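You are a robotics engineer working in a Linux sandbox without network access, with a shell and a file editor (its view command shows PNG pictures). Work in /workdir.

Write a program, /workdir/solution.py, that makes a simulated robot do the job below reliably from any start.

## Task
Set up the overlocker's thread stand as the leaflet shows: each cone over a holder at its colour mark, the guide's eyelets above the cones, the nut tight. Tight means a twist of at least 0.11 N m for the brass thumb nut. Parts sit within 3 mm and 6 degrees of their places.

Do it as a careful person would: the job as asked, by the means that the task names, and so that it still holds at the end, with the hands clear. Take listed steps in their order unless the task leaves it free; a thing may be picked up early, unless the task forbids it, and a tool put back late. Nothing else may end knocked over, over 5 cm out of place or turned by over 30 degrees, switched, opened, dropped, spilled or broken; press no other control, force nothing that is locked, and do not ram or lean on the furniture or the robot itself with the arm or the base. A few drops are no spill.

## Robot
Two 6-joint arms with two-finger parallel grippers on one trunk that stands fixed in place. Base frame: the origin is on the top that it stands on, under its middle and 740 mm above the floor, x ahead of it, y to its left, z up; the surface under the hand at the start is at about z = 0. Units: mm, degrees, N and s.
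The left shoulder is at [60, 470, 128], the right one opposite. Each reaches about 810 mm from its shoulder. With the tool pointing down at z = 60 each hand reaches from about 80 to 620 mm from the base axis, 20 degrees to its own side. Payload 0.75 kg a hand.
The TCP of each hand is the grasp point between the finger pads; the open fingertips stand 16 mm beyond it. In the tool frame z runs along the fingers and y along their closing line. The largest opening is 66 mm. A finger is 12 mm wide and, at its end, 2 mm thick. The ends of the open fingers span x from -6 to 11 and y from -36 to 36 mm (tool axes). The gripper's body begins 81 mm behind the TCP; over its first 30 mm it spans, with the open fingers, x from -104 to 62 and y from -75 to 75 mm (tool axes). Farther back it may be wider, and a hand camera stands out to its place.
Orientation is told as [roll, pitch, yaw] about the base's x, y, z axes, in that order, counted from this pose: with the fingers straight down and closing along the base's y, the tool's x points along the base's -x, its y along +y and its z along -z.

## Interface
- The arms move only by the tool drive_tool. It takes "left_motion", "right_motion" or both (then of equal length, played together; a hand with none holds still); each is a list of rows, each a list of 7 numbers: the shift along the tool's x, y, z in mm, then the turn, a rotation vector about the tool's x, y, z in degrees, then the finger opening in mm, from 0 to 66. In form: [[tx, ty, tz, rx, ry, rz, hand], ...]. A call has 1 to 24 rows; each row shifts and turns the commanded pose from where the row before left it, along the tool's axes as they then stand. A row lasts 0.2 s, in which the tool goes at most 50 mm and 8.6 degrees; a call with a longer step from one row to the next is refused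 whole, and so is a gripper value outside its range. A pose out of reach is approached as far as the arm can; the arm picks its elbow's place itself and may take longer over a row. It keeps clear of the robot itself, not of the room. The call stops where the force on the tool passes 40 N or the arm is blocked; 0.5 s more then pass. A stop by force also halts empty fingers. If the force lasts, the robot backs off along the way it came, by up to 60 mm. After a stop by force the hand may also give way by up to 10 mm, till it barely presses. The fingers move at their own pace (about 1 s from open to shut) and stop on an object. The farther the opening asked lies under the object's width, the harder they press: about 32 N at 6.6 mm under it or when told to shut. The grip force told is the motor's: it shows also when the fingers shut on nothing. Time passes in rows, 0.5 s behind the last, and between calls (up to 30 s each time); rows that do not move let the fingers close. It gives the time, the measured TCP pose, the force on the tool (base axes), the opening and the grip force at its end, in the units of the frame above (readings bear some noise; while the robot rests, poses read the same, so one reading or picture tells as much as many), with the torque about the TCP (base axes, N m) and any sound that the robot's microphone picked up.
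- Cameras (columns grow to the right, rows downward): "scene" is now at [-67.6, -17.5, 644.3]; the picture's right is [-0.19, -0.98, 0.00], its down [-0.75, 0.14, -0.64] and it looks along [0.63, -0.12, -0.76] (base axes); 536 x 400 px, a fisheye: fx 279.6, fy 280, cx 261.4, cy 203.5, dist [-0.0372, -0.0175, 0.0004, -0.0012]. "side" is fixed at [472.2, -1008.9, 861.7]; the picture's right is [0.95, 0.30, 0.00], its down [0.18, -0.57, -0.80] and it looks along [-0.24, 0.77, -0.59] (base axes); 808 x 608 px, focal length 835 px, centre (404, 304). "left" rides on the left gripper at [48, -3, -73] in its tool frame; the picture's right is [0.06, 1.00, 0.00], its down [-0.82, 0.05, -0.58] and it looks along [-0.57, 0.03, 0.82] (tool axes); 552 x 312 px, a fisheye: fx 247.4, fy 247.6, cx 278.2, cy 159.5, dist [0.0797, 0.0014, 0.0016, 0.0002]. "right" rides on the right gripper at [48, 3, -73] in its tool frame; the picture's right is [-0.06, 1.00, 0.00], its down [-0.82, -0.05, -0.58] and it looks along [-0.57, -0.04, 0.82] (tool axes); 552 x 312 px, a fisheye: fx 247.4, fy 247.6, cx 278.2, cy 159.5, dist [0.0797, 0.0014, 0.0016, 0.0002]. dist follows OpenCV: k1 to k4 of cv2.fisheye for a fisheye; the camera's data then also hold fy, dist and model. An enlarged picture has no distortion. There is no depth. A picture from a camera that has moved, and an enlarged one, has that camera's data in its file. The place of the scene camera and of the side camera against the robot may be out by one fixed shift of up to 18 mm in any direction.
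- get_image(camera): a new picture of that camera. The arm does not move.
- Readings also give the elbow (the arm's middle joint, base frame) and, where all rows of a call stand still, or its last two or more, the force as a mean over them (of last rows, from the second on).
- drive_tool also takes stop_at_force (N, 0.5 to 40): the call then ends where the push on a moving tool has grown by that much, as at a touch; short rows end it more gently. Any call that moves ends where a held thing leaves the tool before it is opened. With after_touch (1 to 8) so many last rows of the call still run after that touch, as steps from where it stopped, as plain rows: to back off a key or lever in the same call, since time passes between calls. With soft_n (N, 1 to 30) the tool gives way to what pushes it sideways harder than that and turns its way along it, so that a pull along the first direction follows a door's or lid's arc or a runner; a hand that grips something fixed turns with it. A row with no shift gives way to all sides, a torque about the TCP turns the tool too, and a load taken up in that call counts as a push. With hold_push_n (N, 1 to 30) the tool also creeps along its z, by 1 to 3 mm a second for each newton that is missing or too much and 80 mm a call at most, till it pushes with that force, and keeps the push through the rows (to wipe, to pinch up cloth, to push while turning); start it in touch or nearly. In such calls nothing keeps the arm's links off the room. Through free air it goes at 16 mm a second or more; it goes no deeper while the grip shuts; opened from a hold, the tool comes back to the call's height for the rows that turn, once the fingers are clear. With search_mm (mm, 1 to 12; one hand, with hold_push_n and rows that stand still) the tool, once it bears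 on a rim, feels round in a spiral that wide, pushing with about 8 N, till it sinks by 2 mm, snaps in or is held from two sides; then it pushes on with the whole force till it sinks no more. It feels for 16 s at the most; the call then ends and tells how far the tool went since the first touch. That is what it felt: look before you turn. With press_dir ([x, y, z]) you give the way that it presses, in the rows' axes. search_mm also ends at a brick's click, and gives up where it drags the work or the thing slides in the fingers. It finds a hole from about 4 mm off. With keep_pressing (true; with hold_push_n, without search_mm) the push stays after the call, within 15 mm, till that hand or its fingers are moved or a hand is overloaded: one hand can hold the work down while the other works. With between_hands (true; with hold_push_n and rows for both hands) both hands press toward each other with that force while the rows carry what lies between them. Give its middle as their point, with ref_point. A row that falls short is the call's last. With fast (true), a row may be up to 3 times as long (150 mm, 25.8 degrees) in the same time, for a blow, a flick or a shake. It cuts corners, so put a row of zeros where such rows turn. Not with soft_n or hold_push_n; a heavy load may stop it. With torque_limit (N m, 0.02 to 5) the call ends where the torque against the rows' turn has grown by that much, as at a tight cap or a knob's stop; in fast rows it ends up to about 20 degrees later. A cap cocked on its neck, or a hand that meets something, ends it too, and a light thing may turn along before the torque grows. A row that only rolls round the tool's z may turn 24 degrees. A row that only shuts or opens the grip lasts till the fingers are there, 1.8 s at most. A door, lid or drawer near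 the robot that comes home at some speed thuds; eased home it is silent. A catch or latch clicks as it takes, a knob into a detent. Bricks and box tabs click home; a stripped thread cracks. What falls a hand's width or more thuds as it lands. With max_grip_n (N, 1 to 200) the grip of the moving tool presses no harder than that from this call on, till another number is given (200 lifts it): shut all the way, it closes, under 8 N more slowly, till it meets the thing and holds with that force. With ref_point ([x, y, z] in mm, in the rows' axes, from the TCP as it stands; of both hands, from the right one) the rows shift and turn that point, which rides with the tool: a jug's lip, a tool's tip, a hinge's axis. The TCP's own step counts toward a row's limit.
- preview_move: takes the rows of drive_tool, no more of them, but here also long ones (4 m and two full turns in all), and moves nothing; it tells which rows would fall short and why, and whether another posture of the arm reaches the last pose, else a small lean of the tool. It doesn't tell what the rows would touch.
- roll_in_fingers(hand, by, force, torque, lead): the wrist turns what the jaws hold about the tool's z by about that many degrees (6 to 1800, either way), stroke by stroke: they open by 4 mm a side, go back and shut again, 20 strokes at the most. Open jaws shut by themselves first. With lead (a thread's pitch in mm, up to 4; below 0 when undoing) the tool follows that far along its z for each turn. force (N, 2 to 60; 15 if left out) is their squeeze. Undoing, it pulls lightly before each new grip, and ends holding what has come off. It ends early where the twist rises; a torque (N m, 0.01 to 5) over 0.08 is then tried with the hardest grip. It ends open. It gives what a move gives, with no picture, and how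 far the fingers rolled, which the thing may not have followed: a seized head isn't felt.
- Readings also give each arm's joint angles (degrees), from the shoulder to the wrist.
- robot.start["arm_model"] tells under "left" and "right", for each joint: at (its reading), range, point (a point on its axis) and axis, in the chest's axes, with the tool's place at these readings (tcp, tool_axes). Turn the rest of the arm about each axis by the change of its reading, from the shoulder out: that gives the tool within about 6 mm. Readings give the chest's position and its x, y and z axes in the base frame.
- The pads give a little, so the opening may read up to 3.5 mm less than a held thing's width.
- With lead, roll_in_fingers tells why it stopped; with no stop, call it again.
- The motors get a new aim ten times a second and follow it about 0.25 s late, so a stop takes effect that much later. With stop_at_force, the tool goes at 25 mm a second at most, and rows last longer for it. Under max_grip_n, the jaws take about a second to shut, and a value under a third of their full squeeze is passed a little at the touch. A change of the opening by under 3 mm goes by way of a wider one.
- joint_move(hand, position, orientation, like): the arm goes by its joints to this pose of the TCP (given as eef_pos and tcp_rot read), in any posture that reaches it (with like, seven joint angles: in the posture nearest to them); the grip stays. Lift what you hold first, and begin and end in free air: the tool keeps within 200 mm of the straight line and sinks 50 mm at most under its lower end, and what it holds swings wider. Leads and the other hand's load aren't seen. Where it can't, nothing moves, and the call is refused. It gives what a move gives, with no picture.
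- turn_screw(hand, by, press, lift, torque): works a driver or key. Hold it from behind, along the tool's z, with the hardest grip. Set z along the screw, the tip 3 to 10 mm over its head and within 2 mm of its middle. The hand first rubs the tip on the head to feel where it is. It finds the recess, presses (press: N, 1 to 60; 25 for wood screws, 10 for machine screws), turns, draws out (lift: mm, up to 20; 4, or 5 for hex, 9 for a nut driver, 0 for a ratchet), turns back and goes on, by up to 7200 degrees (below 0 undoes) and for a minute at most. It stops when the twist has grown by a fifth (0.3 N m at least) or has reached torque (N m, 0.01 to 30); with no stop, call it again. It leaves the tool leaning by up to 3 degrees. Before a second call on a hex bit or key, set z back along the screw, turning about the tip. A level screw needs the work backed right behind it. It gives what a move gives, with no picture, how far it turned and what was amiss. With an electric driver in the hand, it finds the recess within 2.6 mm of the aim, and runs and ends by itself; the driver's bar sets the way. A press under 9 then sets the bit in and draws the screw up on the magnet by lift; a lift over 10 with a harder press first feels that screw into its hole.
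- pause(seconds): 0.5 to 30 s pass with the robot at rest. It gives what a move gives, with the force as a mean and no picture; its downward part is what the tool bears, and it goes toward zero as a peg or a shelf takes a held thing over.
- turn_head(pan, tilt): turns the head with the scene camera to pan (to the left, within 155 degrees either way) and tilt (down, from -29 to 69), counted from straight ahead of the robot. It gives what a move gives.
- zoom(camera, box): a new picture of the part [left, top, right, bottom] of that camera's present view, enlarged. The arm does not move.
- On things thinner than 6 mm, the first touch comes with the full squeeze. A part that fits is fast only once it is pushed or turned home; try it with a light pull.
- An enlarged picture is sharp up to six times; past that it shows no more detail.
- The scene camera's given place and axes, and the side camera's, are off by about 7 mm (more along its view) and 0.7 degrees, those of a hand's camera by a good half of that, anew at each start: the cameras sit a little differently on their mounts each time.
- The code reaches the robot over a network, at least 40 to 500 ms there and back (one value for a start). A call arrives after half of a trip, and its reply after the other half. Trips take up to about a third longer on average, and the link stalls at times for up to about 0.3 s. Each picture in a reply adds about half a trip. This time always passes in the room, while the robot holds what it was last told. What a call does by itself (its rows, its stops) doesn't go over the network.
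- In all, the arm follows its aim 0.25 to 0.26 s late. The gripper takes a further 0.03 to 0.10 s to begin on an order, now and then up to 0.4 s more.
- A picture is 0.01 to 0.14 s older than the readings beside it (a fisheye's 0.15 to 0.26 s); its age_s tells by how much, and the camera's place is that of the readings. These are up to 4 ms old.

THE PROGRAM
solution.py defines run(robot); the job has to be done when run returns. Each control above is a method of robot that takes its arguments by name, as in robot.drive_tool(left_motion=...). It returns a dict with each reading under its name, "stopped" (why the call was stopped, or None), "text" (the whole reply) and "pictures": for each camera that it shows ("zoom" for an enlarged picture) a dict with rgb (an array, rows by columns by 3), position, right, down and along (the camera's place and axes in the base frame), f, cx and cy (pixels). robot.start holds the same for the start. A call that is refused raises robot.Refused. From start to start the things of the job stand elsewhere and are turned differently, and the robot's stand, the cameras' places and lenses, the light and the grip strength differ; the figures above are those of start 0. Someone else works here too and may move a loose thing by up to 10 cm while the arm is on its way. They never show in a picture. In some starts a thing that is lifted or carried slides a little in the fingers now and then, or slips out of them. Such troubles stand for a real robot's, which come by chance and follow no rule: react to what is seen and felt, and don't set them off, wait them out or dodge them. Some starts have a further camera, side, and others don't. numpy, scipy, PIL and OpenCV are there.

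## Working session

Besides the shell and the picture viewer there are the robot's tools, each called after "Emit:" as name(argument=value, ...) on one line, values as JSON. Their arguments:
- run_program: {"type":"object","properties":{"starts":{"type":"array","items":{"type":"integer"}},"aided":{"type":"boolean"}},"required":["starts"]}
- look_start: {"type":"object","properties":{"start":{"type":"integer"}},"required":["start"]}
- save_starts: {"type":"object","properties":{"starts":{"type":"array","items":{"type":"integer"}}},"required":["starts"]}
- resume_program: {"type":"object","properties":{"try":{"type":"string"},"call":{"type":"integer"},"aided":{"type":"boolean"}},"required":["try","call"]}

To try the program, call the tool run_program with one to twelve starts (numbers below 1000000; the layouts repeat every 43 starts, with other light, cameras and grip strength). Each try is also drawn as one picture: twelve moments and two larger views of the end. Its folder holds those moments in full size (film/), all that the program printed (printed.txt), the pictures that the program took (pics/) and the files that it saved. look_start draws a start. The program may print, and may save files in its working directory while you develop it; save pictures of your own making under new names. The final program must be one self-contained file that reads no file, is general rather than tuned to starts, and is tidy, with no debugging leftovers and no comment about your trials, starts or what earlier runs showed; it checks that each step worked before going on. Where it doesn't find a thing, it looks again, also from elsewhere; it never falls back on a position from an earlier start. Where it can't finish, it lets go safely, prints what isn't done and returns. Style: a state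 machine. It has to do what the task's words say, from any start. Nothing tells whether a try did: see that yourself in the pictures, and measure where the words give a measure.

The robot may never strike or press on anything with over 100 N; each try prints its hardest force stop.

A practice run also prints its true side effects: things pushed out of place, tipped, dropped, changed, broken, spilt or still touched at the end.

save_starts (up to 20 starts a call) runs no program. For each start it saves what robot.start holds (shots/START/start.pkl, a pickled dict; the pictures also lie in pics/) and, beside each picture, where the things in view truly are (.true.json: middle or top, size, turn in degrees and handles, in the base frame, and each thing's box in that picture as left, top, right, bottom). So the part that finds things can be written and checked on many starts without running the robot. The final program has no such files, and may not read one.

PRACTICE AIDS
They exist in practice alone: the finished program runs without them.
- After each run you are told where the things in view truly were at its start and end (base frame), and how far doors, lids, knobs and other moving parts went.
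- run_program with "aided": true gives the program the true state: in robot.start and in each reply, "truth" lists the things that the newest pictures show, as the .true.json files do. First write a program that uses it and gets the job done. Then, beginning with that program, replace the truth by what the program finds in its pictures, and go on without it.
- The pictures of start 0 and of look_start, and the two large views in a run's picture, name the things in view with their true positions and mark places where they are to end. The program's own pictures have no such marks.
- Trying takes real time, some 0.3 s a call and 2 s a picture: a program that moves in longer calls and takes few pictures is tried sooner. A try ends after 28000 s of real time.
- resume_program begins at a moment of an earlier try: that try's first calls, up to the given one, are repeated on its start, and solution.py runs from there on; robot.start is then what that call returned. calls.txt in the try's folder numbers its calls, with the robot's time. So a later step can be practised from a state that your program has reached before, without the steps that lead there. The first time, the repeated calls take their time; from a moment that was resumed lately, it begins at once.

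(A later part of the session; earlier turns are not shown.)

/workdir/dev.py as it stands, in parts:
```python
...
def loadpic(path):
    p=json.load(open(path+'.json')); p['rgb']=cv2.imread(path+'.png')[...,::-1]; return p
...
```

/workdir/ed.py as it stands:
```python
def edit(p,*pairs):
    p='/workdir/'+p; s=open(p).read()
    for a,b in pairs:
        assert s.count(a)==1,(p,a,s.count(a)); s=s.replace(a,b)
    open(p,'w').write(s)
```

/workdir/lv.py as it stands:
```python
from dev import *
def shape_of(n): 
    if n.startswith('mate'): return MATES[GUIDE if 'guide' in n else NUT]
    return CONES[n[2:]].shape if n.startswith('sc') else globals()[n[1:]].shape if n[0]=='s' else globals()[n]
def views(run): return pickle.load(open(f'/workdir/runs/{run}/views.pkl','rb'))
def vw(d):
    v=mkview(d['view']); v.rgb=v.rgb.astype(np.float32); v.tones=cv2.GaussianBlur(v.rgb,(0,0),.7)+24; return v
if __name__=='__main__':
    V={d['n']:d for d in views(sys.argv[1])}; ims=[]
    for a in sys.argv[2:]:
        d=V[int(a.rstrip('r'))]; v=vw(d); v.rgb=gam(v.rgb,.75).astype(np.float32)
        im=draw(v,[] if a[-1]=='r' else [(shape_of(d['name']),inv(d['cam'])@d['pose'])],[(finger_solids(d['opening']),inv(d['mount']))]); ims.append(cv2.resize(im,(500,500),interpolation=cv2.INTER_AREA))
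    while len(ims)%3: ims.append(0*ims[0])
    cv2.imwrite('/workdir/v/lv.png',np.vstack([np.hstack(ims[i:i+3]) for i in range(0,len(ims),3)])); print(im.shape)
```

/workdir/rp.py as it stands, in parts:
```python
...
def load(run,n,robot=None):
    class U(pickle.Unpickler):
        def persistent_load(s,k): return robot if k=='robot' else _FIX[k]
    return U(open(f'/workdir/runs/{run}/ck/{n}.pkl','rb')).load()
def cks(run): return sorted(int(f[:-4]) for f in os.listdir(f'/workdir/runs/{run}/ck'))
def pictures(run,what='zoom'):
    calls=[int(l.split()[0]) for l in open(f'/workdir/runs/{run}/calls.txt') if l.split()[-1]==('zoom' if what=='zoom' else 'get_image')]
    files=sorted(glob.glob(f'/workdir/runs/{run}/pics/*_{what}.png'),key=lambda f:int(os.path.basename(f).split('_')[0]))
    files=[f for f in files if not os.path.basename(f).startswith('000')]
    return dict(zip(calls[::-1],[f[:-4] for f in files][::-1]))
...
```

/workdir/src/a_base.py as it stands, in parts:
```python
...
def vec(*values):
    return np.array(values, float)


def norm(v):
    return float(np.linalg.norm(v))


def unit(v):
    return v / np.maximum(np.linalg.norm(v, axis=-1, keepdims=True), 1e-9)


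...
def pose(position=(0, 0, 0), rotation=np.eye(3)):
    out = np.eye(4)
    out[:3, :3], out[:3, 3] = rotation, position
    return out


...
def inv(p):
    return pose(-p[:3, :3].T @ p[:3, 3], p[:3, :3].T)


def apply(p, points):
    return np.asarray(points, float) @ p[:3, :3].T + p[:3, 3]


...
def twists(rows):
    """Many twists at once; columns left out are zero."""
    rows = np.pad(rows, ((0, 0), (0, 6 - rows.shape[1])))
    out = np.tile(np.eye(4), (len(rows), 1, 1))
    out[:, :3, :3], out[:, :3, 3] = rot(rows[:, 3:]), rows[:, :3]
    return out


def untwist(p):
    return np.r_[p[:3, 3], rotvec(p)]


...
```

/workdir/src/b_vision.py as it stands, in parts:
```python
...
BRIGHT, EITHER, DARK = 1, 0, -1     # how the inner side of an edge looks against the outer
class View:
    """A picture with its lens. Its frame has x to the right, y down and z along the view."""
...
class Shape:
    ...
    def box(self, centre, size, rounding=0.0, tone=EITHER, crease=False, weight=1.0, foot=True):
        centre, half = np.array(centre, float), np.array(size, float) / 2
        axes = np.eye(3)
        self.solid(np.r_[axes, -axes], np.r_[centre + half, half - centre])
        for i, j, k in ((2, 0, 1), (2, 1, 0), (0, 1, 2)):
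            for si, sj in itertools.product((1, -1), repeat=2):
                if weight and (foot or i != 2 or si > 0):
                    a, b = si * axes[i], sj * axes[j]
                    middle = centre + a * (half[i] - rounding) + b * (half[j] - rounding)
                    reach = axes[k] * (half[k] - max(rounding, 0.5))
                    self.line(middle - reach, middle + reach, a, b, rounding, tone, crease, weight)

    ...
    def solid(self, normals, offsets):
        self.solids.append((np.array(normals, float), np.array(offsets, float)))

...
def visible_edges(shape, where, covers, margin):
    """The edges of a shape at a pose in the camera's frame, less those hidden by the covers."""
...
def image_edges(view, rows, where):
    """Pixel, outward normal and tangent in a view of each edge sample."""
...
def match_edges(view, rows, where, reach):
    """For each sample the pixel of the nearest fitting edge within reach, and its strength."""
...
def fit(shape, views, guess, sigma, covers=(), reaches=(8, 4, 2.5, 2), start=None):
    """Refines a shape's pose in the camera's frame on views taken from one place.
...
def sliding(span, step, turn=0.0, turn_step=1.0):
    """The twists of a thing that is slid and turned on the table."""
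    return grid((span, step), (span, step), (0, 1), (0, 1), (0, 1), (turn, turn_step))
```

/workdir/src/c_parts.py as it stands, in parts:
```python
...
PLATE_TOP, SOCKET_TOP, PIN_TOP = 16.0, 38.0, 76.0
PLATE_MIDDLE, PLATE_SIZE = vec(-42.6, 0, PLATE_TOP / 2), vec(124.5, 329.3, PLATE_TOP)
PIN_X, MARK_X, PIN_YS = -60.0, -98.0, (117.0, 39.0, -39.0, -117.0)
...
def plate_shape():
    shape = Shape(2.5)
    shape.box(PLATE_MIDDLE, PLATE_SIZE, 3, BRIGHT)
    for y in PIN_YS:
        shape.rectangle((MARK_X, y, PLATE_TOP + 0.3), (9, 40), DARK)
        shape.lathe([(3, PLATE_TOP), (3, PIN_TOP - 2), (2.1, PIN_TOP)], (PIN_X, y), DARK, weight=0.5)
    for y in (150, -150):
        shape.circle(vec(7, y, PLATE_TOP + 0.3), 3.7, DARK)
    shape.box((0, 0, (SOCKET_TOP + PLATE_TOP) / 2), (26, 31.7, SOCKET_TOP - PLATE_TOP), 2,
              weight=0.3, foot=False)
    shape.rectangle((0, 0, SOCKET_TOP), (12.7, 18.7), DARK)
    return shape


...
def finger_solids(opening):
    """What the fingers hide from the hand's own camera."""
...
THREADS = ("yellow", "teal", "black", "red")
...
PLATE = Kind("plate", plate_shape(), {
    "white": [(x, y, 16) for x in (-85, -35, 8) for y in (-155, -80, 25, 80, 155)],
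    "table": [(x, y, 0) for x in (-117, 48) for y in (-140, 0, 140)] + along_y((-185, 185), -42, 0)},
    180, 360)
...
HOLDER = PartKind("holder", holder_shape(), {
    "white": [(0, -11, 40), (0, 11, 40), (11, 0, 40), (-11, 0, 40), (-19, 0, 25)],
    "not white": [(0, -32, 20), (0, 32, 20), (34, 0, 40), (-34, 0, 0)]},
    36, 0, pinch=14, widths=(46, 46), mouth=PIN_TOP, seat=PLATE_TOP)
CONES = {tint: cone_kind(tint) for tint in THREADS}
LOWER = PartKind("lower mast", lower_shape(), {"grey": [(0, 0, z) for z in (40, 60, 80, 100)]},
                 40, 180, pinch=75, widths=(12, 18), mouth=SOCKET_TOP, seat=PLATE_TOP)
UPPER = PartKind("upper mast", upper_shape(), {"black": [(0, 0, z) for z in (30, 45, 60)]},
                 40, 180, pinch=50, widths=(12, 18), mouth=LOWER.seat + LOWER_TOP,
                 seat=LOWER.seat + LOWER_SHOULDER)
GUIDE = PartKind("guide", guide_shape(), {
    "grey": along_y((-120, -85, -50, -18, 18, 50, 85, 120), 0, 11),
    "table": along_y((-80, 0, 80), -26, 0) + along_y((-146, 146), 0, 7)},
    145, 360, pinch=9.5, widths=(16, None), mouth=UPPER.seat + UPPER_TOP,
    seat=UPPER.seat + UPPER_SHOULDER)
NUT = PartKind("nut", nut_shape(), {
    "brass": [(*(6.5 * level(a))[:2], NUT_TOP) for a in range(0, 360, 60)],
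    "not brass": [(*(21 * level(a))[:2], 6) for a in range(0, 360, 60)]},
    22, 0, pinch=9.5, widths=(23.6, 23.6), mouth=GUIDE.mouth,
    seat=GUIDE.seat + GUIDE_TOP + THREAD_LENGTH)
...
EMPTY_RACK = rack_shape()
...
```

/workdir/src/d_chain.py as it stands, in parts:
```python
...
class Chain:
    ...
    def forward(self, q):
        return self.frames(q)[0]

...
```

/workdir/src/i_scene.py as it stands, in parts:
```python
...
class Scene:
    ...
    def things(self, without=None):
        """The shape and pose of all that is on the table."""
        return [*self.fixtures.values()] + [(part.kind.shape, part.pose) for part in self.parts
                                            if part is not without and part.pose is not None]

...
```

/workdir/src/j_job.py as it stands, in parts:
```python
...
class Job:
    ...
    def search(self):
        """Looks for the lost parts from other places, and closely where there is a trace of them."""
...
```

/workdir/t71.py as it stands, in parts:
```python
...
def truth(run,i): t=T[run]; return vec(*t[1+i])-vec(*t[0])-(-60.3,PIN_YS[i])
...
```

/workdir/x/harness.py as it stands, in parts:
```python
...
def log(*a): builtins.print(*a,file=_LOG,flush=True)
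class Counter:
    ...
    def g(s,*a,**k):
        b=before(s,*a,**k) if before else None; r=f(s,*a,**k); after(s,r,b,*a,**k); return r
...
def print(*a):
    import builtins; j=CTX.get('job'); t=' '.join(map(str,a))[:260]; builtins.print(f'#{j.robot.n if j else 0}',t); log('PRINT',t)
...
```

View /workdir/v/a.png

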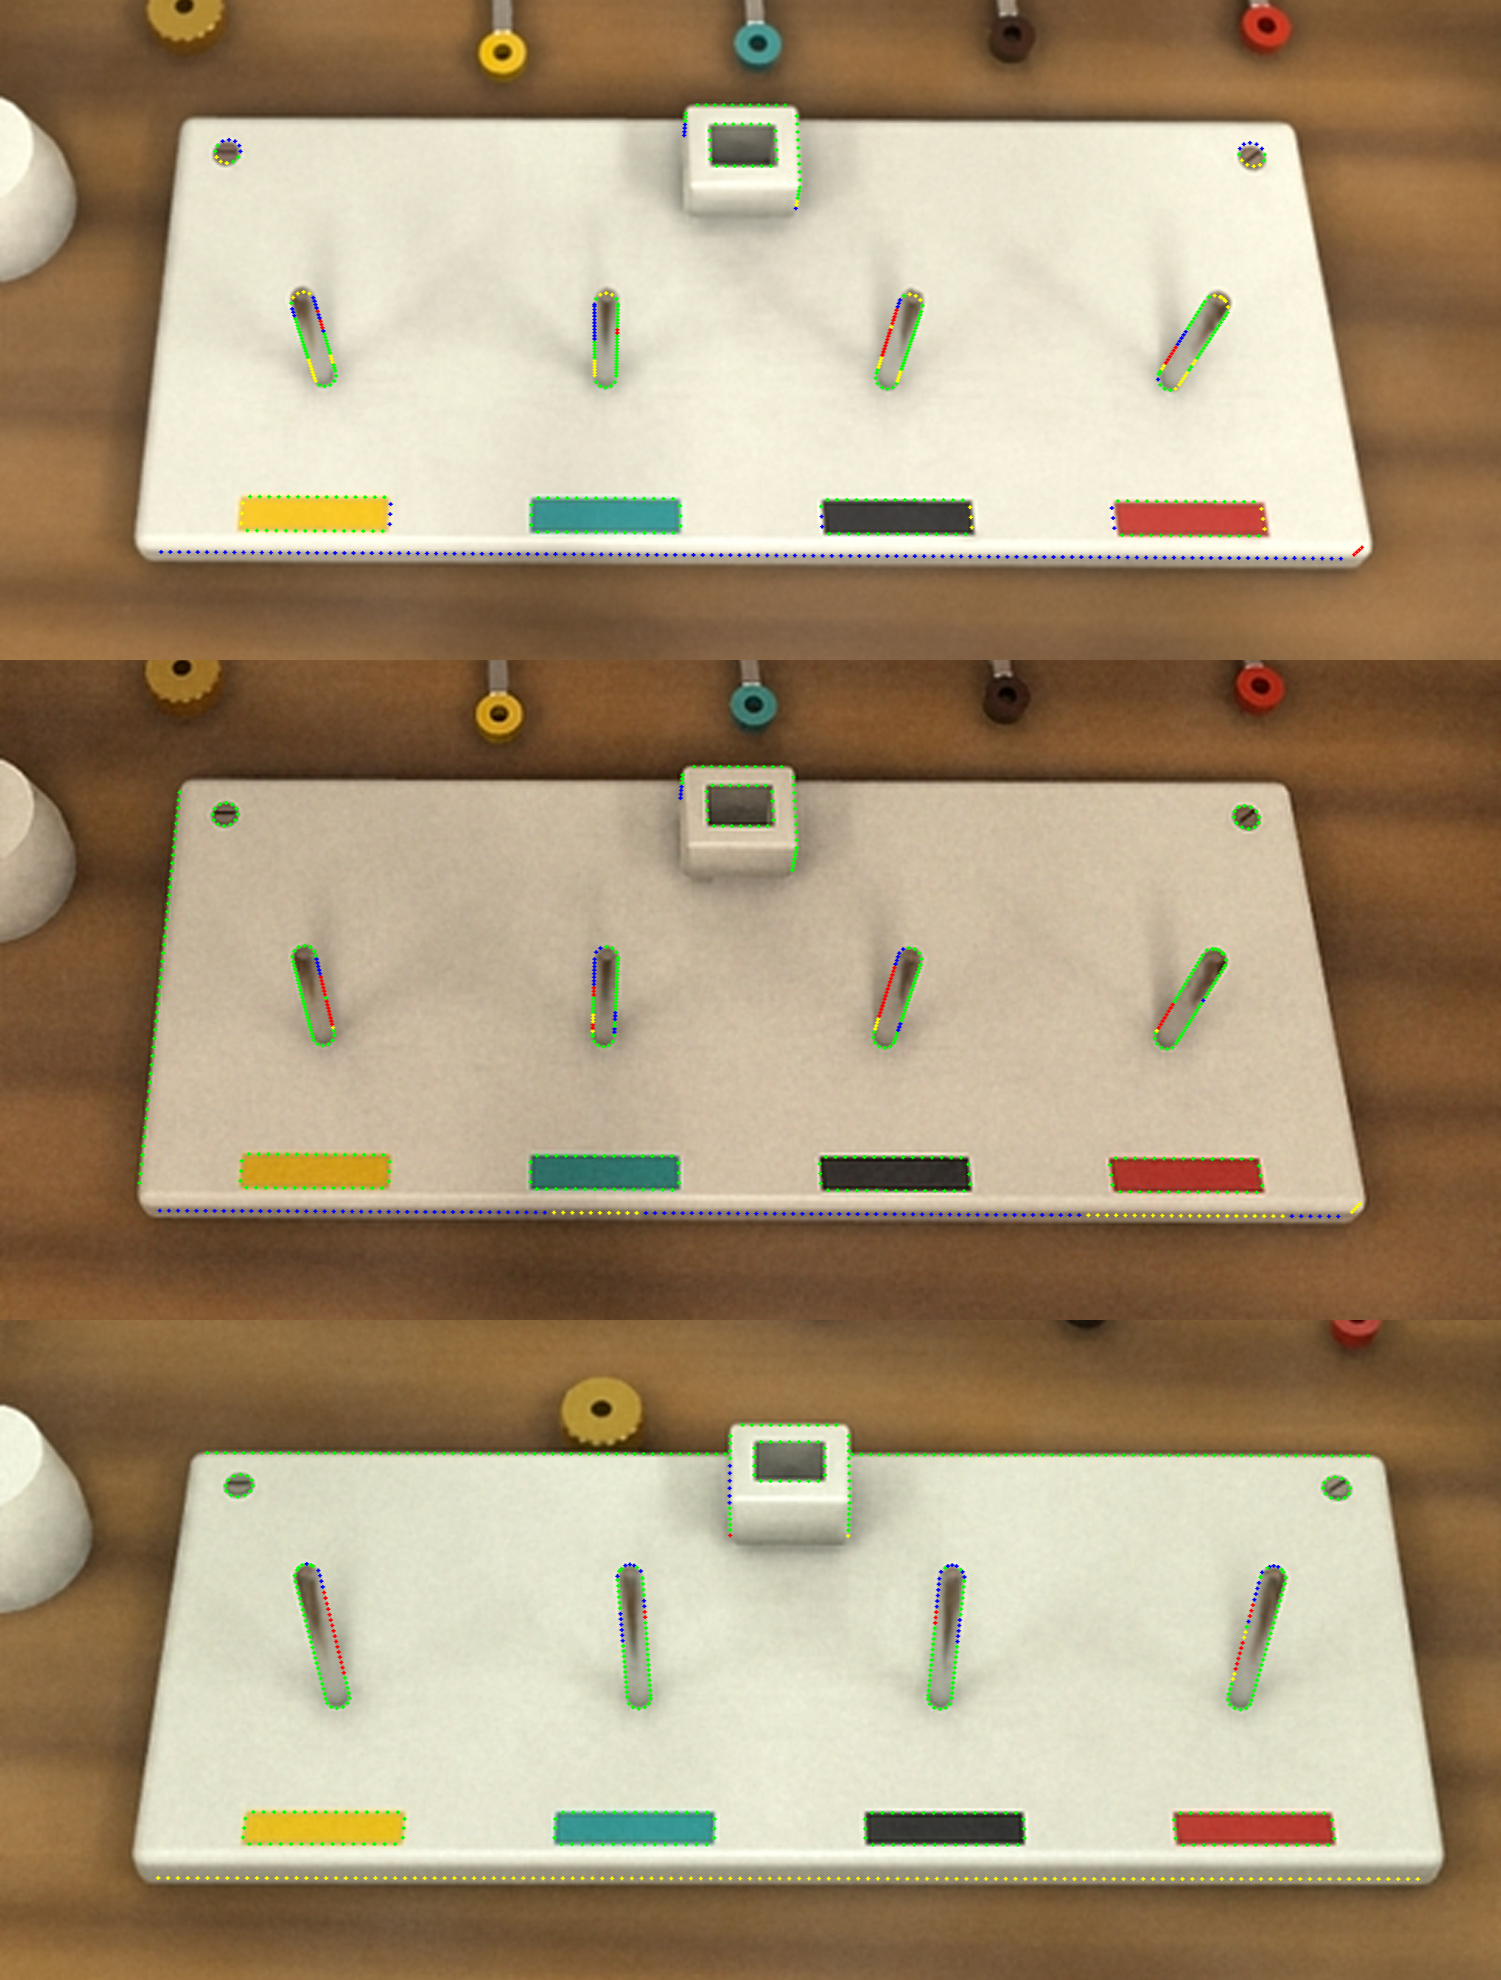

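```bash
cd /workdir && python3 - <<'E'
from ed import edit
edit('src/b_vision.py',("""        axes = np.eye(3)
        self.solid(np.r_[axes, -axes], np.r_[centre + half, half - centre])
""","""        axes = np.eye(3)
        normals = unit(np.array([n for n in itertools.product((-1, 0, 1), repeat=3)
                                 if 0 < np.count_nonzero(n) <= 1 + (rounding > 0)], float))
        self.solid(normals, normals @ centre + np.abs(normals) @ (half - rounding) + rounding)
"""))
E
cat > t74.py <<'E'
from rp import *
from lv import views
from t71 import T
import re
def groups(rows):
    p=rows[:,:3]; g=np.full(len(p),'other',object)
    g[(np.abs(p[:,0]-MARK_X)<5)&(np.abs(p[:,2]-16.3)<.05)]='marks'
    g[(np.abs(p[:,0]-PIN_X)<3.5)&(np.abs(p[:,1])<125)]='pins'
    g[(np.abs(p[:,0]-7)<4)&(np.abs(np.abs(p[:,1])-150)<4)]='screws'
    g[(np.abs(p[:,1])<17)&(p[:,2]>17)&(np.abs(p[:,0])<14)]='socket'
    edge=(p[:,2]<16.01)&(g!='pins'); top=p[:,2]>8; tz=np.abs(rows[:,5])>.9; ty=np.abs(rows[:,4])>.9
    for n,m in (('far',ty&(p[:,0]>0)),('near',ty&(p[:,0]<0)),('left',~ty&(p[:,1]>0)),('right',~ty&(p[:,1]<0))):
        g[edge&m&top]=n+'_top'; g[edge&m&~top]=n+'_foot'
    g[edge&tz]='corner'
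    return g
def resid(v,w,covers=()):
    rows,_=visible_edges(PLATE.shape,w,covers,2); found,strength,inside=match_edges(v,rows,w,4); px,n,t=image_edges(v,rows,w)
    miss=np.sum((found-px)*n,1)*np.linalg.norm(apply(w,rows[:,:3]),axis=1)/v.f[0]; g=groups(rows); ok=inside&(strength>.012)
    return {k:np.median(miss[ok&(g==k)]) for k in set(g) if (ok&(g==k)).sum()>8}
def nofoot():
    s=plate_shape(); s.straight=[r for r in s.straight if r[2]>4]; return s
if __name__=='__main__':
  S=nofoot(); RH=collections.defaultdict(list); RA=collections.defaultdict(list)
  for run in T:
    P=pictures(run); d=[d for d in views(run) if d['name']=='sPLATE'][0]; v=View(loadpic(P[7])); w=inv(d['cam'])@d['pose']
    f=fit(S,[v],inv(d['cam'])@d['guess'],(20,20,12,1,1,8),start=w); f2=fit(PLATE.shape,[v],inv(d['cam'])@d['guess'],(20,20,12,1,1,8),start=w)
    print(run,round(d['support'],2),round(f.support,2),round(f2.support,2),untwist(inv(w)@f.pose))
    for k,x in resid(v,f.pose).items(): RH[k].append(x)
    job,_=load(run,cks(run)[0])
    for arm in job.arms:
        for q,seen,stand,info in arm.sightings:
            told=arm.chain.forward(q)@arm.told_mount
            for n in [n for n in P if n<cks(run)[0]][::-1]:
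                if norm(vec(*json.load(open(P[n]+'.json'))['position'])-told[:3,3])<2:
                    v=View(loadpic(P[n])); cov=[(finger_solids(66),inv(arm.mount)),(finger_solids(30),inv(arm.mount))]+[(s,inv(seen)@inv(stand)@a) for s,a in job.scene.things()[1:]]
                    f=fit(S,[v],inv(seen),(30,30,30,6,6,6),cov,(4,2.5,2))
                    for k,x in resid(v,f.pose,cov).items(): RA[k].append(x)
                    break
  for R in (RH,RA):
    print()
    for k in sorted(R): print(k,len(R[k]),np.percentile(R[k],(5,25,50,75,95)))
E
python3 t74.py
```

```text
040_start86 0.76 0.97 0.8 [-0.15 -0.02  0.2  -0.02  0.05 -0.02]
040_start87 0.76 0.98 0.79 [-0.08 -0.05  0.13 -0.03  0.02 -0.02]
040_start88 0.79 0.99 0.81 [-0.02 -0.03  0.04 -0.05  0.04 -0.04]
040_start89 0.8 0.95 0.86 [-0.22  0.   -0.2   0.03  0.33  0.  ]
040_start90 0.77 0.98 0.79 [ 0.   -0.02 -0.   -0.03  0.04 -0.02]
040_start92 0.75 0.95 0.77 [-0.12 -0.04  0.22 -0.05  0.05 -0.02]
040_start99 0.84 0.96 0.85 [ 0.05 -0.06 -0.06 -0.05  0.04 -0.04]
040_start101 0.8 0.96 0.82 [ 0.05 -0.11 -0.06 -0.09  0.05 -0.06]
040_start102 0.81 0.96 0.81 [-0.02  0.02  0.05  0.03  0.04  0.01]
040_start104 0.75 0.96 0.77 [-0.11 -0.05  0.15 -0.05  0.05 -0.04]
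040_start105 0.78 0.98 0.83 [-0.15 -0.08  0.2  -0.04  0.07 -0.03]
040_start106 0.77 0.98 0.79 [-0.01 -0.03  0.04 -0.01  0.07 -0.02]
042_start129 0.74 0.97 0.78 [-0.14 -0.02  0.18 -0.02  0.06 -0.01]
042_start131 0.84 0.97 0.85 [ 0.02 -0.03 -0.05 -0.03  0.06 -0.02]
042_start132 0.94 0.96 0.93 [-1.83  0.22  1.13  0.25  1.79  0.02]
042_start135 0.76 0.97 0.78 [-0.13 -0.06  0.24 -0.08  0.05 -0.04]

far_top 16 [-0.04 -0.03 -0.02 -0.02 -0.01]
left_top 16 [-0.02 -0.    0.01  0.02  0.03]
marks 16 [0.03 0.06 0.08 0.12 0.14]
near_foot 16 [1.24 1.26 1.32 1.46 1.73]
pins 16 [-0.24 -0.21 -0.19 -0.18 -0.15]
right_top 16 [0.   0.01 0.02 0.03 0.03]
screws 16 [-0.02  0.03  0.05  0.08  0.1 ]
socket 16 [-0.05  0.    0.03  0.05  0.1 ]

far_foot 5 [0.25 0.27 0.29 0.4  0.42]
far_top 113 [-0.05 -0.03 -0.02 -0.01  0.02]
left_foot 14 [-0.17 -0.05  0.08  0.2   0.31]
left_top 83 [-0.05 -0.01  0.    0.02  0.06]
marks 118 [-0.15 -0.08 -0.02  0.03  0.1 ]
near_foot 72 [-1.06 -0.53  1.67  2.1   2.37]
near_top 46 [-0.11  1.88  2.07  2.2   2.42]
pins 118 [-0.21 -0.12 -0.09 -0.06 -0.02]
right_foot 19 [-0.04  0.14  0.29  0.4   0.55]
right_top 56 [-0.03  0.    0.03  0.06  0.11]
screws 87 [-0.16 -0.01  0.11  0.18  0.27]
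socket 113 [-0.16 -0.07 -0.01  0.03  0.11]
```

```bash
cd /workdir && python3 - <<'E'
from ed import edit
edit('src/c_parts.py',("vec(-42.6, 0, PLATE_TOP / 2), vec(124.5, 329.3, PLATE_TOP)","vec(-43.7, 0, PLATE_TOP / 2), vec(126.6, 329.3, PLATE_TOP)"))
E
python3 t74.py | tail -22
cat > t75.py <<'E'
from rp import *
from lv import views
from t71 import T,truth
from t74 import nofoot
S=nofoot()
for name,shape in (('foot',PLATE.shape),('nofoot',S)):
  E=[]
  for run in T:
    P=pictures(run); V=views(run); d=[d for d in V if d['name']=='sPLATE'][0]; v=View(loadpic(P[7]))
    g=inv(d['cam'])@d['guess']
    f=max((fit(shape,[v],g,(20,20,12,1,1,8),start=s) for s in search(shape,[v],g@twists(sliding(15,1.5,6,1.5)),blur=2,keep=2)),key=lambda f:f.support)
    job,_=load(run,cks(run)[-1]); o=f'{run} {f.support:.2f} '
    for i,t in enumerate(THREADS):
        h=[d for d in V if d['state']=='check' and 'eye' in d and d['name']=='sc'+t][-1]; z=View(loadpic(P[h['n']]))
        st=inv(z.pose)@v.pose@f.pose
        cov=[(PLATE.shape,st)]+[(CONES[t].shape,st@pose((PIN_X,y,16))) for y in PIN_YS[:i]]+[(HOLDER.shape,st@pose((PIN_X,y,16))) for y in PIN_YS[i+1:]]
        c=fit(CONES[t].shape,[z],st@pose((PIN_X,PIN_YS[i],16)),(8,8,.3,.2,.2,4),cov)
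        E.append((inv(st)@c.pose)[:2,3]-(PIN_X,PIN_YS[i])-truth(run,i)); o+=f'{c.support:.2f} {E[-1].round(1)} '
    if name=='nofoot': print(o)
  E=np.array(E); print(name,E.mean(0),E.std(0),np.sort(np.linalg.norm(E,axis=1))[-6:])
E
python3 t75.py
```

```text
far_top 16 [-0.04 -0.03 -0.02 -0.02 -0.01]
left_top 16 [0.   0.01 0.02 0.04 0.04]
marks 16 [0.03 0.05 0.08 0.12 0.13]
near_foot 16 [-0.69 -0.68 -0.66 -0.6  -0.51]
pins 16 [-0.24 -0.21 -0.2  -0.17 -0.14]
right_top 16 [0.01 0.02 0.03 0.04 0.04]
screws 16 [-0.02  0.02  0.04  0.08  0.11]
socket 16 [-0.06  0.    0.02  0.04  0.08]

far_foot 5 [0.29 0.29 0.32 0.4  0.41]
far_top 113 [-0.05 -0.03 -0.02 -0.01  0.02]
left_foot 14 [-0.19 -0.07  0.05  0.19  0.31]
left_top 83 [-0.05 -0.01  0.01  0.03  0.07]
marks 118 [-0.17 -0.08 -0.02  0.03  0.09]
near_foot 70 [-0.57 -0.43 -0.35 -0.2  -0.11]
near_top 48 [-0.1  -0.08 -0.06 -0.04 -0.  ]
pins 118 [-0.2  -0.12 -0.08 -0.05 -0.02]
right_foot 19 [-0.05  0.12  0.26  0.44  0.56]
right_top 56 [-0.02  0.    0.03  0.06  0.13]
screws 87 [-0.16 -0.03  0.09  0.18  0.28]
socket 113 [-0.16 -0.06 -0.02  0.02  0.1 ]
foot [ 0.1  -0.02] [0.34 0.41] [0.84 0.89 0.89 0.92 0.95 0.98]
040_start86 0.97 0.98 [-0.2  0.3] 0.98 [ 0.1 -0.4] 0.99 [-0.2 -0.1] 0.99 [0.5 0.1] 
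040_start87 0.98 1.00 [ 0.4 -0. ] 0.98 [ 0.7 -0.1] 0.98 [ 0.2 -0.3] 0.99 [ 0.2 -0.5] 
040_start88 0.99 0.99 [0.8 0.4] 0.98 [0.9 0.2] 0.99 [0.3 0.2] 0.99 [ 0.8 -0.7] 
040_start89 0.95 1.00 [0.3 0.3] 1.00 [0.4 0.2] 0.99 [ 0.2 -0.5] 1.00 [ 0.1 -0.9] 
040_start90 0.98 1.00 [0.  0.3] 0.98 [ 0.2 -0.4] 0.99 [-0.4 -0.7] 0.99 [-0.2 -0.8] 
040_start92 0.95 0.99 [-0.1  0.5] 0.99 [0.7 0. ] 0.99 [ 0.2 -0. ] 1.00 [ 0.1 -0.4] 
040_start99 0.96 0.99 [0.1 0. ] 0.99 [-0.1  0.1] 1.00 [-0.1  0.2] 1.00 [0.3 0.1] 
040_start101 0.96 0.98 [0.7 0.6] 0.98 [ 0.4 -0. ] 0.99 [ 0.4 -0.5] 0.99 [ 0.1 -0.5] 
040_start102 0.96 0.99 [0.1 0.2] 0.99 [0.7 0.6] 0.99 [0.9 0.3] 0.98 [0.8 0.4] 
040_start104 0.96 0.98 [0.  0.3] 0.99 [-0.1 -0.1] 0.99 [0.7 0.4] 0.99 [-0.2 -0.6] 
040_start105 0.98 0.99 [0.2 0.5] 0.99 [0.5 0.6] 0.99 [0.5 0.5] 0.98 [0.1 0.3] 
040_start106 0.98 1.00 [-0.2  0.2] 1.00 [ 0.3 -0.1] 0.99 [-0.2 -0.5] 0.99 [-0.1 -0.2] 
042_start129 0.97 1.00 [0.4 0.8] 0.98 [0.9 0.5] 0.99 [0.3 0.1] 0.99 [ 0.6 -0.3] 
042_start131 0.97 0.99 [ 0.3 -0.4] 0.98 [ 0.5 -0. ] 0.99 [-0.  -0.6] 0.99 [ 0.8 -0.6] 
042_start132 0.96 1.00 [0.7 0.2] 1.00 [0.7 0.4] 0.99 [0.1 0.1] 1.00 [ 0.4 -0.7] 
042_start135 0.97 0.99 [ 0.2 -0.1] 0.99 [0.7 0.1] 1.00 [ 0.2 -0. ] 1.00 [0.3 0. ] 
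nofoot [ 0.29 -0.02] [0.33 0.4 ] [0.91 0.97 0.97 1.01 1.01 1.09]
```

```bash
cd /workdir && python3 - <<'E'
from ed import edit
edit('src/c_parts.py',("shape.box(PLATE_MIDDLE, PLATE_SIZE, 3, BRIGHT)","shape.box(PLATE_MIDDLE, PLATE_SIZE, 3, BRIGHT, foot=False)"))
E
cat > t76.py <<'E'
from rp import *
from rp import _FIX
from lv import views,vw,shape_of
from t71 import T
R=collections.defaultdict(list); G=collections.defaultdict(list)
for run in T:
    P=pictures(run); C=cks(run)
    for d in views(run):
        if d['name'] not in ('sGUIDE','sUPPER','sRACK','sLOWER','mateguide','matenut','sLEAFLET') or d['support']<.6: continue
        job,_=load(run,max([c for c in C if c<=d['n']],default=C[0])); sh=shape_of(d['name']); back=inv(d['cam'])
        things=[(s,a) for s,a in job.scene.things() if s is not sh and not (d['name']=='sRACK' and s in (EMPTY_RACK,LOWER.shape,UPPER.shape)) and not (d['name'].startswith('mate') and s in (LOWER.shape,UPPER.shape,GUIDE.shape,NUT.shape))]
        if d['name'].startswith('mate'): continue
        cov=[(s,back@a) for s,a in things]
        if 'eye' in d: v=View(loadpic(P[d['n']])); sg=(15,15,1,.2,.2,8)
        else: v=vw(d); cov+=[(finger_solids(d['opening']),inv(d['mount']))]; sg=(3,)*6 if d['state']=='align' else (9,9,2,.5,.5,3)
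        f=fit(sh,[v],back@d['guess'],sg,cov,(4,2.5,2),start=back@d['pose']); ch=untwist(inv(back@d['pose'])@f.pose)
        key=(d['name'],d.get('eye','hand'),d['state']); R[key].append((d['support'],f.support,*np.abs(ch)))
        if d['name'] in('sGUIDE','sRACK','sUPPER'):
            rows,idx=visible_edges(sh,f.pose,cov,2); found,st,ins=match_edges(v,rows,f.pose,4); px,n,t=image_edges(v,rows,f.pose)
            miss=np.sum((found-px)*n,1)*np.linalg.norm(apply(f.pose,rows[:,:3]),axis=1)/v.f[0]
            lab=[]
            for i,r in zip(idx,rows):
                if i<len(sh.straight):
                    s=sh.straight[i]; lab.append((d['name'],d.get('eye','hand'),float(s[12]),float(round(s[2])) if abs(s[5])<.5 else -1,tuple((s[6:9]+s[9:12]).round().astype(int).tolist())))
                else: lab.append((d['name'],d.get('eye','hand'),-1,-1,()))
            for k in set(lab):
                m=np.array([l==k for l in lab])&ins&(st>.012)
                if m.sum()>8: G[k].append(np.median(miss[m]))
for k in sorted(R): a=np.array(R[k]); print(k,len(a),'old',np.percentile(a[:,0],(0,50)),'new',np.percentile(a[:,1],(0,50)),'max change',a[:,2:].max(0))
for k in sorted(G):
    if len(G[k])>5: print(k,len(G[k]),np.percentile(G[k],(10,50,90)))
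E
python3 t76.py
```

```text
('sGUIDE', 'hand', 'align') 13 old [0.8  0.88] new [0.8  0.87] max change [0.04 0.02 0.21 0.23 0.17 0.02]
('sGUIDE', 'hand', 'check') 12 old [0.74 0.83] new [0.74 0.84] max change [0.07 0.01 0.23 0.08 0.06 0.04]
('sGUIDE', 'hand', 'fetch') 14 old [0.83 0.88] new [0.83 0.87] max change [0.   0.03 0.04 0.   0.01 0.  ]
('sGUIDE', 'hand', 'straighten') 24 old [0.7  0.79] new [0.7  0.79] max change [0.01 0.01 0.03 0.01 0.03 0.01]
('sGUIDE', 'scene', 'check') 12 old [0.94 0.96] new [0.95 0.97] max change [0.51 0.11 0.56 0.12 0.02 0.08]
('sGUIDE', 'scene', 'take_stock') 18 old [0.83 0.9 ] new [0.66 0.9 ] max change [0.91 0.16 3.17 0.32 5.05 0.23]
('sLEAFLET', 'scene', 'take_stock') 16 old [0.89 1.  ] new [0.88 1.  ] max change [0.01 0.   0.01 0.   0.   0.  ]
('sLOWER', 'hand', 'align') 26 old [0.77 0.9 ] new [0.77 0.9 ] max change [3.04 0.58 1.96 0.42 2.71 0.82]
('sLOWER', 'hand', 'check') 16 old [0.78 0.89] new [0.78 0.89] max change [0.88 0.43 0.14 0.26 0.54 0.16]
('sLOWER', 'hand', 'fetch') 26 old [0.89 0.93] new [0.89 0.93] max change [1.41 0.02 0.08 0.02 1.73 0.32]
('sLOWER', 'scene', 'check') 16 old [0.8  0.89] new [0.8  0.89] max change [0.28 0.64 0.34 0.19 0.05 4.46]
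('sLOWER', 'scene', 'take_stock') 172 old [0.88 0.92] new [0.88 0.92] max change [0.08 0.06 0.11 0.01 0.02 0.06]
('sRACK', 'scene', 'take_stock') 16 old [0.77 0.86] new [0.78 0.86] max change [0.2  0.11 0.2  0.04 0.07 0.09]
('sUPPER', 'hand', 'align') 25 old [0.63 0.84] new [0.47 0.84] max change [0.38 2.84 9.71 4.65 0.85 4.56]
('sUPPER', 'hand', 'check') 16 old [0.87 0.94] new [0.88 0.94] max change [0.14 0.18 0.21 0.22 0.12 0.47]
('sUPPER', 'hand', 'fetch') 20 old [0.82 0.9 ] new [0.82 0.91] max change [0.07 0.39 0.44 0.46 0.05 0.24]
('sUPPER', 'scene', 'check') 16 old [0.79 0.87] new [0.77 0.87] max change [0.77 0.25 0.77 0.02 0.02 0.77]
('sUPPER', 'scene', 'take_stock') 2 old [0.76 0.77] new [0.76 0.77] max change [0.   0.   0.01 0.   0.   0.02]
('sGUIDE', 'hand', -1, -1, ()) 63 [-0.08 -0.02  0.03]
('sGUIDE', 'hand', 0.0, 3.0, (0, -1, -1)) 44 [-0.85 -0.33  0.02]
('sGUIDE', 'hand', 0.0, 3.0, (0, 1, -1)) 19 [-0.64 -0.38 -0.16]
('sGUIDE', 'hand', 0.0, 8.0, (0, -1, 1)) 22 [-0.11 -0.02  0.1 ]
('sGUIDE', 'hand', 0.0, 8.0, (0, 1, 1)) 44 [-0.09 -0.01  0.02]
('sGUIDE', 'hand', 0.0, 9.0, (0, 0, 2)) 63 [-0.2  -0.07  0.12]
('sGUIDE', 'hand', 0.0, 14.0, (0, 0, 2)) 27 [-0.12 -0.01  0.07]
('sGUIDE', 'hand', 2.0, 2.0, (-1, 0, -1)) 14 [-0.01  0.03  0.14]
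('sGUIDE', 'hand', 2.0, 12.0, (-1, 0, 1)) 49 [-0.04  0.    0.03]
('sGUIDE', 'hand', 2.0, 12.0, (1, 0, 1)) 63 [-0.45 -0.01  0.06]
('sGUIDE', 'scene', -1, -1, ()) 30 [-0.08 -0.06 -0.04]
('sGUIDE', 'scene', 0.0, 3.0, (0, -1, -1)) 24 [-0.41 -0.13  0.13]
('sGUIDE', 'scene', 0.0, 3.0, (0, 1, -1)) 30 [-0.84 -0.58 -0.19]
('sGUIDE', 'scene', 0.0, 8.0, (0, -1, 1)) 30 [0.06 0.11 0.2 ]
('sGUIDE', 'scene', 0.0, 8.0, (0, 1, 1)) 25 [0.06 0.21 0.35]
('sGUIDE', 'scene', 0.0, 9.0, (0, 0, 2)) 30 [-0.1  -0.06 -0.02]
('sGUIDE', 'scene', 0.0, 14.0, (0, 0, 2)) 27 [0.03 0.04 0.1 ]
('sGUIDE', 'scene', 2.0, 2.0, (-1, 0, -1)) 30 [-0.34  0.    0.44]
('sGUIDE', 'scene', 2.0, 12.0, (1, 0, 1)) 30 [-0.05 -0.01  0.03]
('sRACK', 'scene', -1, -1, ()) 16 [-1.28 -0.81 -0.61]
('sRACK', 'scene', 0.0, -1, (-1, -1, 0)) 16 [0.02 0.04 0.06]
('sRACK', 'scene', 0.0, -1, (-1, 1, 0)) 16 [0.01 0.03 0.07]
('sRACK', 'scene', 0.0, -1, (1, -1, 0)) 16 [-0.02  0.01  0.03]
('sRACK', 'scene', 0.0, 86.0, (-1, 0, 1)) 16 [-0.68 -0.13  0.28]
('sRACK', 'scene', 0.0, 94.0, (-1, 0, 1)) 16 [-0.1  -0.03  0.01]
('sRACK', 'scene', 0.0, 94.0, (0, -1, 1)) 16 [-0.07 -0.02  0.  ]
('sRACK', 'scene', 0.0, 113.0, (-1, 0, 1)) 16 [-1.68 -1.54 -1.34]
('sRACK', 'scene', 0.0, 113.0, (1, 0, 1)) 16 [-0.04  0.08  0.14]
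('sRACK', 'scene', 0.0, 114.0, (0, 0, 2)) 16 [0.04 0.07 0.16]
('sRACK', 'scene', 0.8, -1, (-1, -1, 0)) 15 [-0.47 -0.23  0.37]
('sRACK', 'scene', 0.8, -1, (-1, 1, 0)) 16 [-0.13 -0.07 -0.03]
('sRACK', 'scene', 0.8, -1, (1, -1, 0)) 16 [-0.69 -0.28 -0.06]
('sRACK', 'scene', 0.8, 73.0, (-1, 0, 1)) 16 [0.01 0.12 0.17]
('sRACK', 'scene', 0.8, 73.0, (0, -1, 1)) 14 [-0.03  0.26  0.62]
('sRACK', 'scene', 0.8, 73.0, (0, 1, 1)) 6 [0.07 0.12 0.2 ]
('sRACK', 'scene', 2.0, -1, (-1, -1, 0)) 12 [-1.17 -0.72  0.13]
('sRACK', 'scene', 2.0, -1, (-1, 1, 0)) 16 [-0.64 -0.33 -0.2 ]
('sRACK', 'scene', 2.0, -1, (1, -1, 0)) 16 [-0.3  -0.18 -0.04]
('sRACK', 'scene', 2.0, 2.0, (-1, 0, -1)) 16 [-0.75 -0.34  0.65]
('sRACK', 'scene', 2.0, 2.0, (0, -1, -1)) 16 [-0.61 -0.41  0.52]
('sRACK', 'scene', 2.0, 20.0, (-1, 0, 1)) 16 [0.1  0.21 0.44]
('sRACK', 'scene', 2.0, 20.0, (0, -1, 1)) 15 [-0.03  0.11  0.28]
('sRACK', 'scene', 2.0, 20.0, (0, 1, 1)) 16 [-0.05  0.03  0.14]
('sRACK', 'scene', 2.0, 20.0, (1, 0, 1)) 16 [0.01 0.2  0.34]
('sUPPER', 'hand', -1, -1, ()) 56 [-0.16 -0.07  0.  ]
('sUPPER', 'hand', 0.0, -1, (-1, -1, 0)) 15 [-0.24 -0.03  0.03]
('sUPPER', 'hand', 0.0, -1, (-1, 1, 0)) 47 [-0.02  0.    0.06]
('sUPPER', 'hand', 0.0, -1, (1, 1, 0)) 52 [-0.03  0.    0.06]
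('sUPPER', 'hand', 0.0, 82.0, (-1, 0, 1)) 34 [-0.21 -0.03  0.01]
('sUPPER', 'hand', 0.0, 82.0, (1, 0, 1)) 43 [-0.09 -0.03  0.04]
('sUPPER', 'hand', 0.8, -1, (-1, -1, 0)) 15 [-0.02  0.02  0.05]
('sUPPER', 'hand', 0.8, -1, (-1, 1, 0)) 51 [-0.03  0.    0.03]
('sUPPER', 'hand', 0.8, -1, (1, 1, 0)) 54 [-0.01  0.    0.04]
('sUPPER', 'hand', 0.8, 1.0, (-1, 0, -1)) 7 [-0.18  0.01  0.05]
('sUPPER', 'hand', 0.8, 1.0, (0, 1, -1)) 26 [-0.07  0.01  0.06]
('sUPPER', 'hand', 0.8, 69.0, (-1, 0, 1)) 36 [-0.01  0.02  0.05]
('sUPPER', 'hand', 0.8, 69.0, (0, 1, 1)) 57 [-0.09 -0.02  0.07]
('sUPPER', 'hand', 0.8, 69.0, (1, 0, 1)) 42 [-0.07  0.    0.06]
('sUPPER', 'scene', -1, -1, ()) 18 [-0.77 -0.54 -0.16]
('sUPPER', 'scene', 0.0, -1, (-1, -1, 0)) 14 [-0.21  0.05  0.15]
('sUPPER', 'scene', 0.0, -1, (-1, 1, 0)) 11 [-0.14  0.02  0.06]
('sUPPER', 'scene', 0.0, -1, (1, -1, 0)) 6 [-0.09  0.05  0.15]
('sUPPER', 'scene', 0.0, -1, (1, 1, 0)) 11 [-0.16 -0.03  0.11]
('sUPPER', 'scene', 0.0, 82.0, (-1, 0, 1)) 18 [-0.61 -0.38 -0.18]
('sUPPER', 'scene', 0.8, -1, (-1, -1, 0)) 14 [-0.01  0.02  0.13]
('sUPPER', 'scene', 0.8, -1, (-1, 1, 0)) 11 [-0.01  0.04  0.49]
('sUPPER', 'scene', 0.8, -1, (1, -1, 0)) 6 [-0.06  0.01  0.03]
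('sUPPER', 'scene', 0.8, -1, (1, 1, 0)) 11 [-0.01  0.02  0.04]
('sUPPER', 'scene', 0.8, 69.0, (-1, 0, 1)) 18 [-0.02  0.01  0.11]
('sUPPER', 'scene', 0.8, 69.0, (0, -1, 1)) 13 [-0.26 -0.02  0.13]
('sUPPER', 'scene', 0.8, 69.0, (0, 1, 1)) 11 [-0.22  0.22  0.49]
```

```bash
cd /workdir && cat > t77.py <<'E'
import re,glob,sys,collections,numpy as np
np.set_printoptions(precision=2,suppress=True)
R=collections.defaultdict(list); C=collections.Counter()
for pre in sys.argv[1:]:
  for f in glob.glob(f'runs/{pre}_*/log.txt'):
    st=None; part=''
    for l in open(f):
        m=re.match(r'#\d+ t\d+ r\d+ (\w+)(?: (\w+))?',l)
        if m: st=m[1]; part=('cone' if m[2][0]=='c' else m[2]) if m[2] else part; C[st]+=1; continue
        m=re.match(r'\s+find#(\d+) (\w+) ([\d.]+) n(\d+)',l)
        if m: R[st,'cone' if m[2].startswith('sc') else m[2]].append((float(m[3]),int(m[4]),f[5:-8]+'#'+m[1]))
        m=re.match(r'\s+HEAD#(\d+) ([a-z ]+) ([\d.]+) n(\d+)',l)
        if m: R['HEAD',m[2].split()[-1]].append((float(m[3]),int(m[4]),f[5:-8]+'#'+m[1]))
        m=re.match(r'\s+scene finds#(\d+) (\w+) (.*)',l)
        if m:
            for e in eval(m[3]): R['finds','cone' if m[2][0]=='c' else m[2]].append((e[0],0,f[5:-8]+'#'+m[1]))
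        m=re.match(r'\s+(stand|fingers|creep) (\w+)',l)
        if m: C[m[1],m[2],st if m[1]!='stand' or st!='align' else part]+=1
        if l.startswith('   stir'): C['stir',part]+=1
for k in sorted(R): a=sorted(R[k]); print(k,len(a),'median',a[len(a)//2][0],'minN',min(x[1] for x in a),'low',[(x[0],x[2]) for x in a[:3]])
print({k:v for k,v in sorted(C.items(),key=str)})
E
python3 t77.py 034 040
```

```text
('HEAD', 'cone') 111 median 0.99 minN 290 low [(0.97, '040_start88#315'), (0.98, '034_start27#302'), (0.98, '034_start12#293')]
('HEAD', 'guide') 24 median 0.97 minN 618 low [(0.94, '040_start86#710'), (0.96, '040_start104#565'), (0.96, '040_start87#500')]
('HEAD', 'holder') 96 median 0.97 minN 113 low [(0.82, '040_start104#112'), (0.86, '034_start12#98'), (0.86, '040_start101#106')]
('HEAD', 'mast') 48 median 0.87 minN 199 low [(0.78, '034_start5#574'), (0.79, '040_start104#499'), (0.8, '034_start8#433')]
('HEAD', 'nut') 24 median 0.89 minN 144 low [(0.85, '034_start27#563'), (0.85, '034_start11#590'), (0.85, '040_start101#590')]
('align', 'cone') 107 median 0.92 minN 32 low [(0.22, '040_start86#445'), (0.24, '040_start86#447'), (0.3, '040_start86#422')]
('align', 'mateguide') 24 median 0.88 minN 50 low [(0.81, '034_start11#518'), (0.85, '040_start104#542'), (0.85, '034_start7#516')]
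('align', 'matenut') 24 median 0.91 minN 158 low [(0.83, '034_start7#558'), (0.84, '040_start105#551'), (0.85, '040_start86#728')]
('align', 'sGUIDE') 25 median 0.88 minN 217 low [(0.8, '040_start88#511'), (0.81, '034_start12#530'), (0.81, '040_start92#535')]
('align', 'sHOLDER') 98 median 0.95 minN 49 low [(0.34, '034_start11#116'), (0.76, '034_start11#118'), (0.84, '034_start14#121')]
('align', 'sLOWER') 35 median 0.92 minN 215 low [(0.7, '034_start11#436'), (0.77, '040_start90#450'), (0.82, '034_start5#521')]
('align', 'sNUT') 35 median 0.91 minN 92 low [(0.76, '040_start99#580'), (0.77, '040_start90#603'), (0.8, '040_start102#556')]
('align', 'sUPPER') 24 median 0.84 minN 166 low [(0.76, '040_start105#473'), (0.79, '034_start17#493'), (0.8, '034_start10#426')]
('centre', 'cone') 15 median 0.99 minN 213 low [(0.94, '040_start101#330'), (0.98, '040_start105#272'), (0.98, '040_start101#257')]
('check', 'cone') 111 median 0.99 minN 151 low [(0.53, '040_start86#574'), (0.87, '040_start105#293'), (0.87, '040_start105#262')]
('check', 'sGUIDE') 24 median 0.82 minN 318 low [(0.72, '034_start11#551'), (0.74, '034_start7#537'), (0.74, '040_start87#496')]
('check', 'sHOLDER') 96 median 0.93 minN 99 low [(0.72, '040_start102#133'), (0.78, '034_start12#161'), (0.79, '034_start12#195')]
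('check', 'sLOWER') 24 median 0.9 minN 197 low [(0.77, '034_start10#409'), (0.82, '040_start99#477'), (0.83, '034_start5#536')]
('check', 'sNUT') 24 median 0.85 minN 132 low [(0.73, '040_start90#623'), (0.75, '034_start12#592'), (0.78, '040_start99#633')]
('check', 'sUPPER') 24 median 0.93 minN 217 low [(0.85, '034_start7#490'), (0.87, '034_start14#558'), (0.87, '040_start102#497')]
('check_nut', 'sNUT') 24 median 0.79 minN 123 low [(0.72, '040_start102#726'), (0.74, '034_start29#814'), (0.75, '034_start27#720')]
('fetch', 'cone') 112 median 0.99 minN 25 low [(0.05, '034_start17#285'), (0.07, '034_start23#457'), (0.13, '034_start17#287')]
('fetch', 'sGUIDE') 28 median 0.88 minN 362 low [(0.82, '034_start12#521'), (0.83, '034_start12#499'), (0.83, '040_start104#530')]
('fetch', 'sHOLDER') 108 median 0.99 minN 0 low [(0.0, '034_start7#139'), (0.03, '040_start105#110'), (0.03, '040_start99#84')]
('fetch', 'sLOWER') 33 median 0.94 minN 240 low [(0.88, '034_start23#546'), (0.89, '040_start102#408'), (0.89, '034_start10#385')]
('fetch', 'sNUT') 35 median 0.83 minN 135 low [(0.75, '034_start17#213'), (0.77, '034_start12#565'), (0.77, '040_start89#207')]
('fetch', 'sUPPER') 24 median 0.91 minN 188 low [(0.83, '040_start99#485'), (0.85, '034_start23#582'), (0.85, '034_start29#474')]
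('finds', 'GUIDE') 28 median 0.89 minN 0 low [(0.83, '034_start9#20'), (0.83, '040_start92#523'), (0.85, '040_start92#20')]
('finds', 'HOLDER') 102 median 0.99 minN 0 low [(0.96, '040_start102#15'), (0.97, '040_start102#15'), (0.98, '034_start11#15')]
('finds', 'LEAFLET') 24 median 1.0 minN 0 low [(0.97, '034_start10#10'), (0.97, '034_start14#10'), (1.0, '034_start11#10')]
('finds', 'NUT') 24 median 0.92 minN 0 low [(0.85, '040_start86#21'), (0.88, '034_start27#21'), (0.89, '034_start8#21')]
('finds', 'RACK') 24 median 0.86 minN 0 low [(0.8, '040_start104#15'), (0.81, '034_start23#11'), (0.81, '040_start92#11')]
('finds', 'cone') 104 median 0.99 minN 0 low [(0.61, '034_start5#324'), (0.61, '034_start5#331'), (0.63, '034_start5#317')]
('straighten', 'sGUIDE') 48 median 0.81 minN 391 low [(0.7, '040_start90#728'), (0.72, '034_start27#718'), (0.73, '034_start12#743')]
('tighten', 'matenut') 48 median 0.87 minN 132 low [(0.7, '034_start7#679'), (0.74, '034_start10#633'), (0.75, '034_start14#746')]
{'align': 320, 'calibrate': 24, 'carry': 328, 'centre': 15, 'check': 303, 'check_nut': 24, 'choose': 407, 'fetch': 331, 'finish': 24, 'insert': 288, 'prepare': 24, 'recover': 22, 'release': 327, 'report': 24, 'search': 4, 'set_aside': 4, 'set_down': 26, 'straighten': 48, 'survey': 66, 'take_stock': 354, 'tighten': 48, ('creep', 'False', 'centre'): 2, ('creep', 'False', 'fetch'): 1, ('creep', 'False', 'insert'): 25, ('creep', 'True', 'centre'): 28, ('creep', 'True', 'fetch'): 320, ('creep', 'True', 'insert'): 415, ('fingers', 'True', 'calibrate'): 96, ('stand', 'False', 'HOLDER'): 5, ('stand', 'False', 'calibrate'): 18, ('stand', 'False', 'cone'): 20, ('stand', 'True', 'GUIDE'): 24, ('stand', 'True', 'HOLDER'): 91, ('stand', 'True', 'LOWER'): 33, ('stand', 'True', 'NUT'): 35, ('stand',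 'True', 'UPPER'): 24, ('stand', 'True', 'calibrate'): 192, ('stand', 'True', 'cone'): 82, ('stand', 'True', 'straighten'): 48, ('stir', 'GUIDE'): 6, ('stir', 'HOLDER'): 2, ('stir', 'LOWER'): 17, ('stir', 'NUT'): 21, ('stir', 'UPPER'): 26}
```

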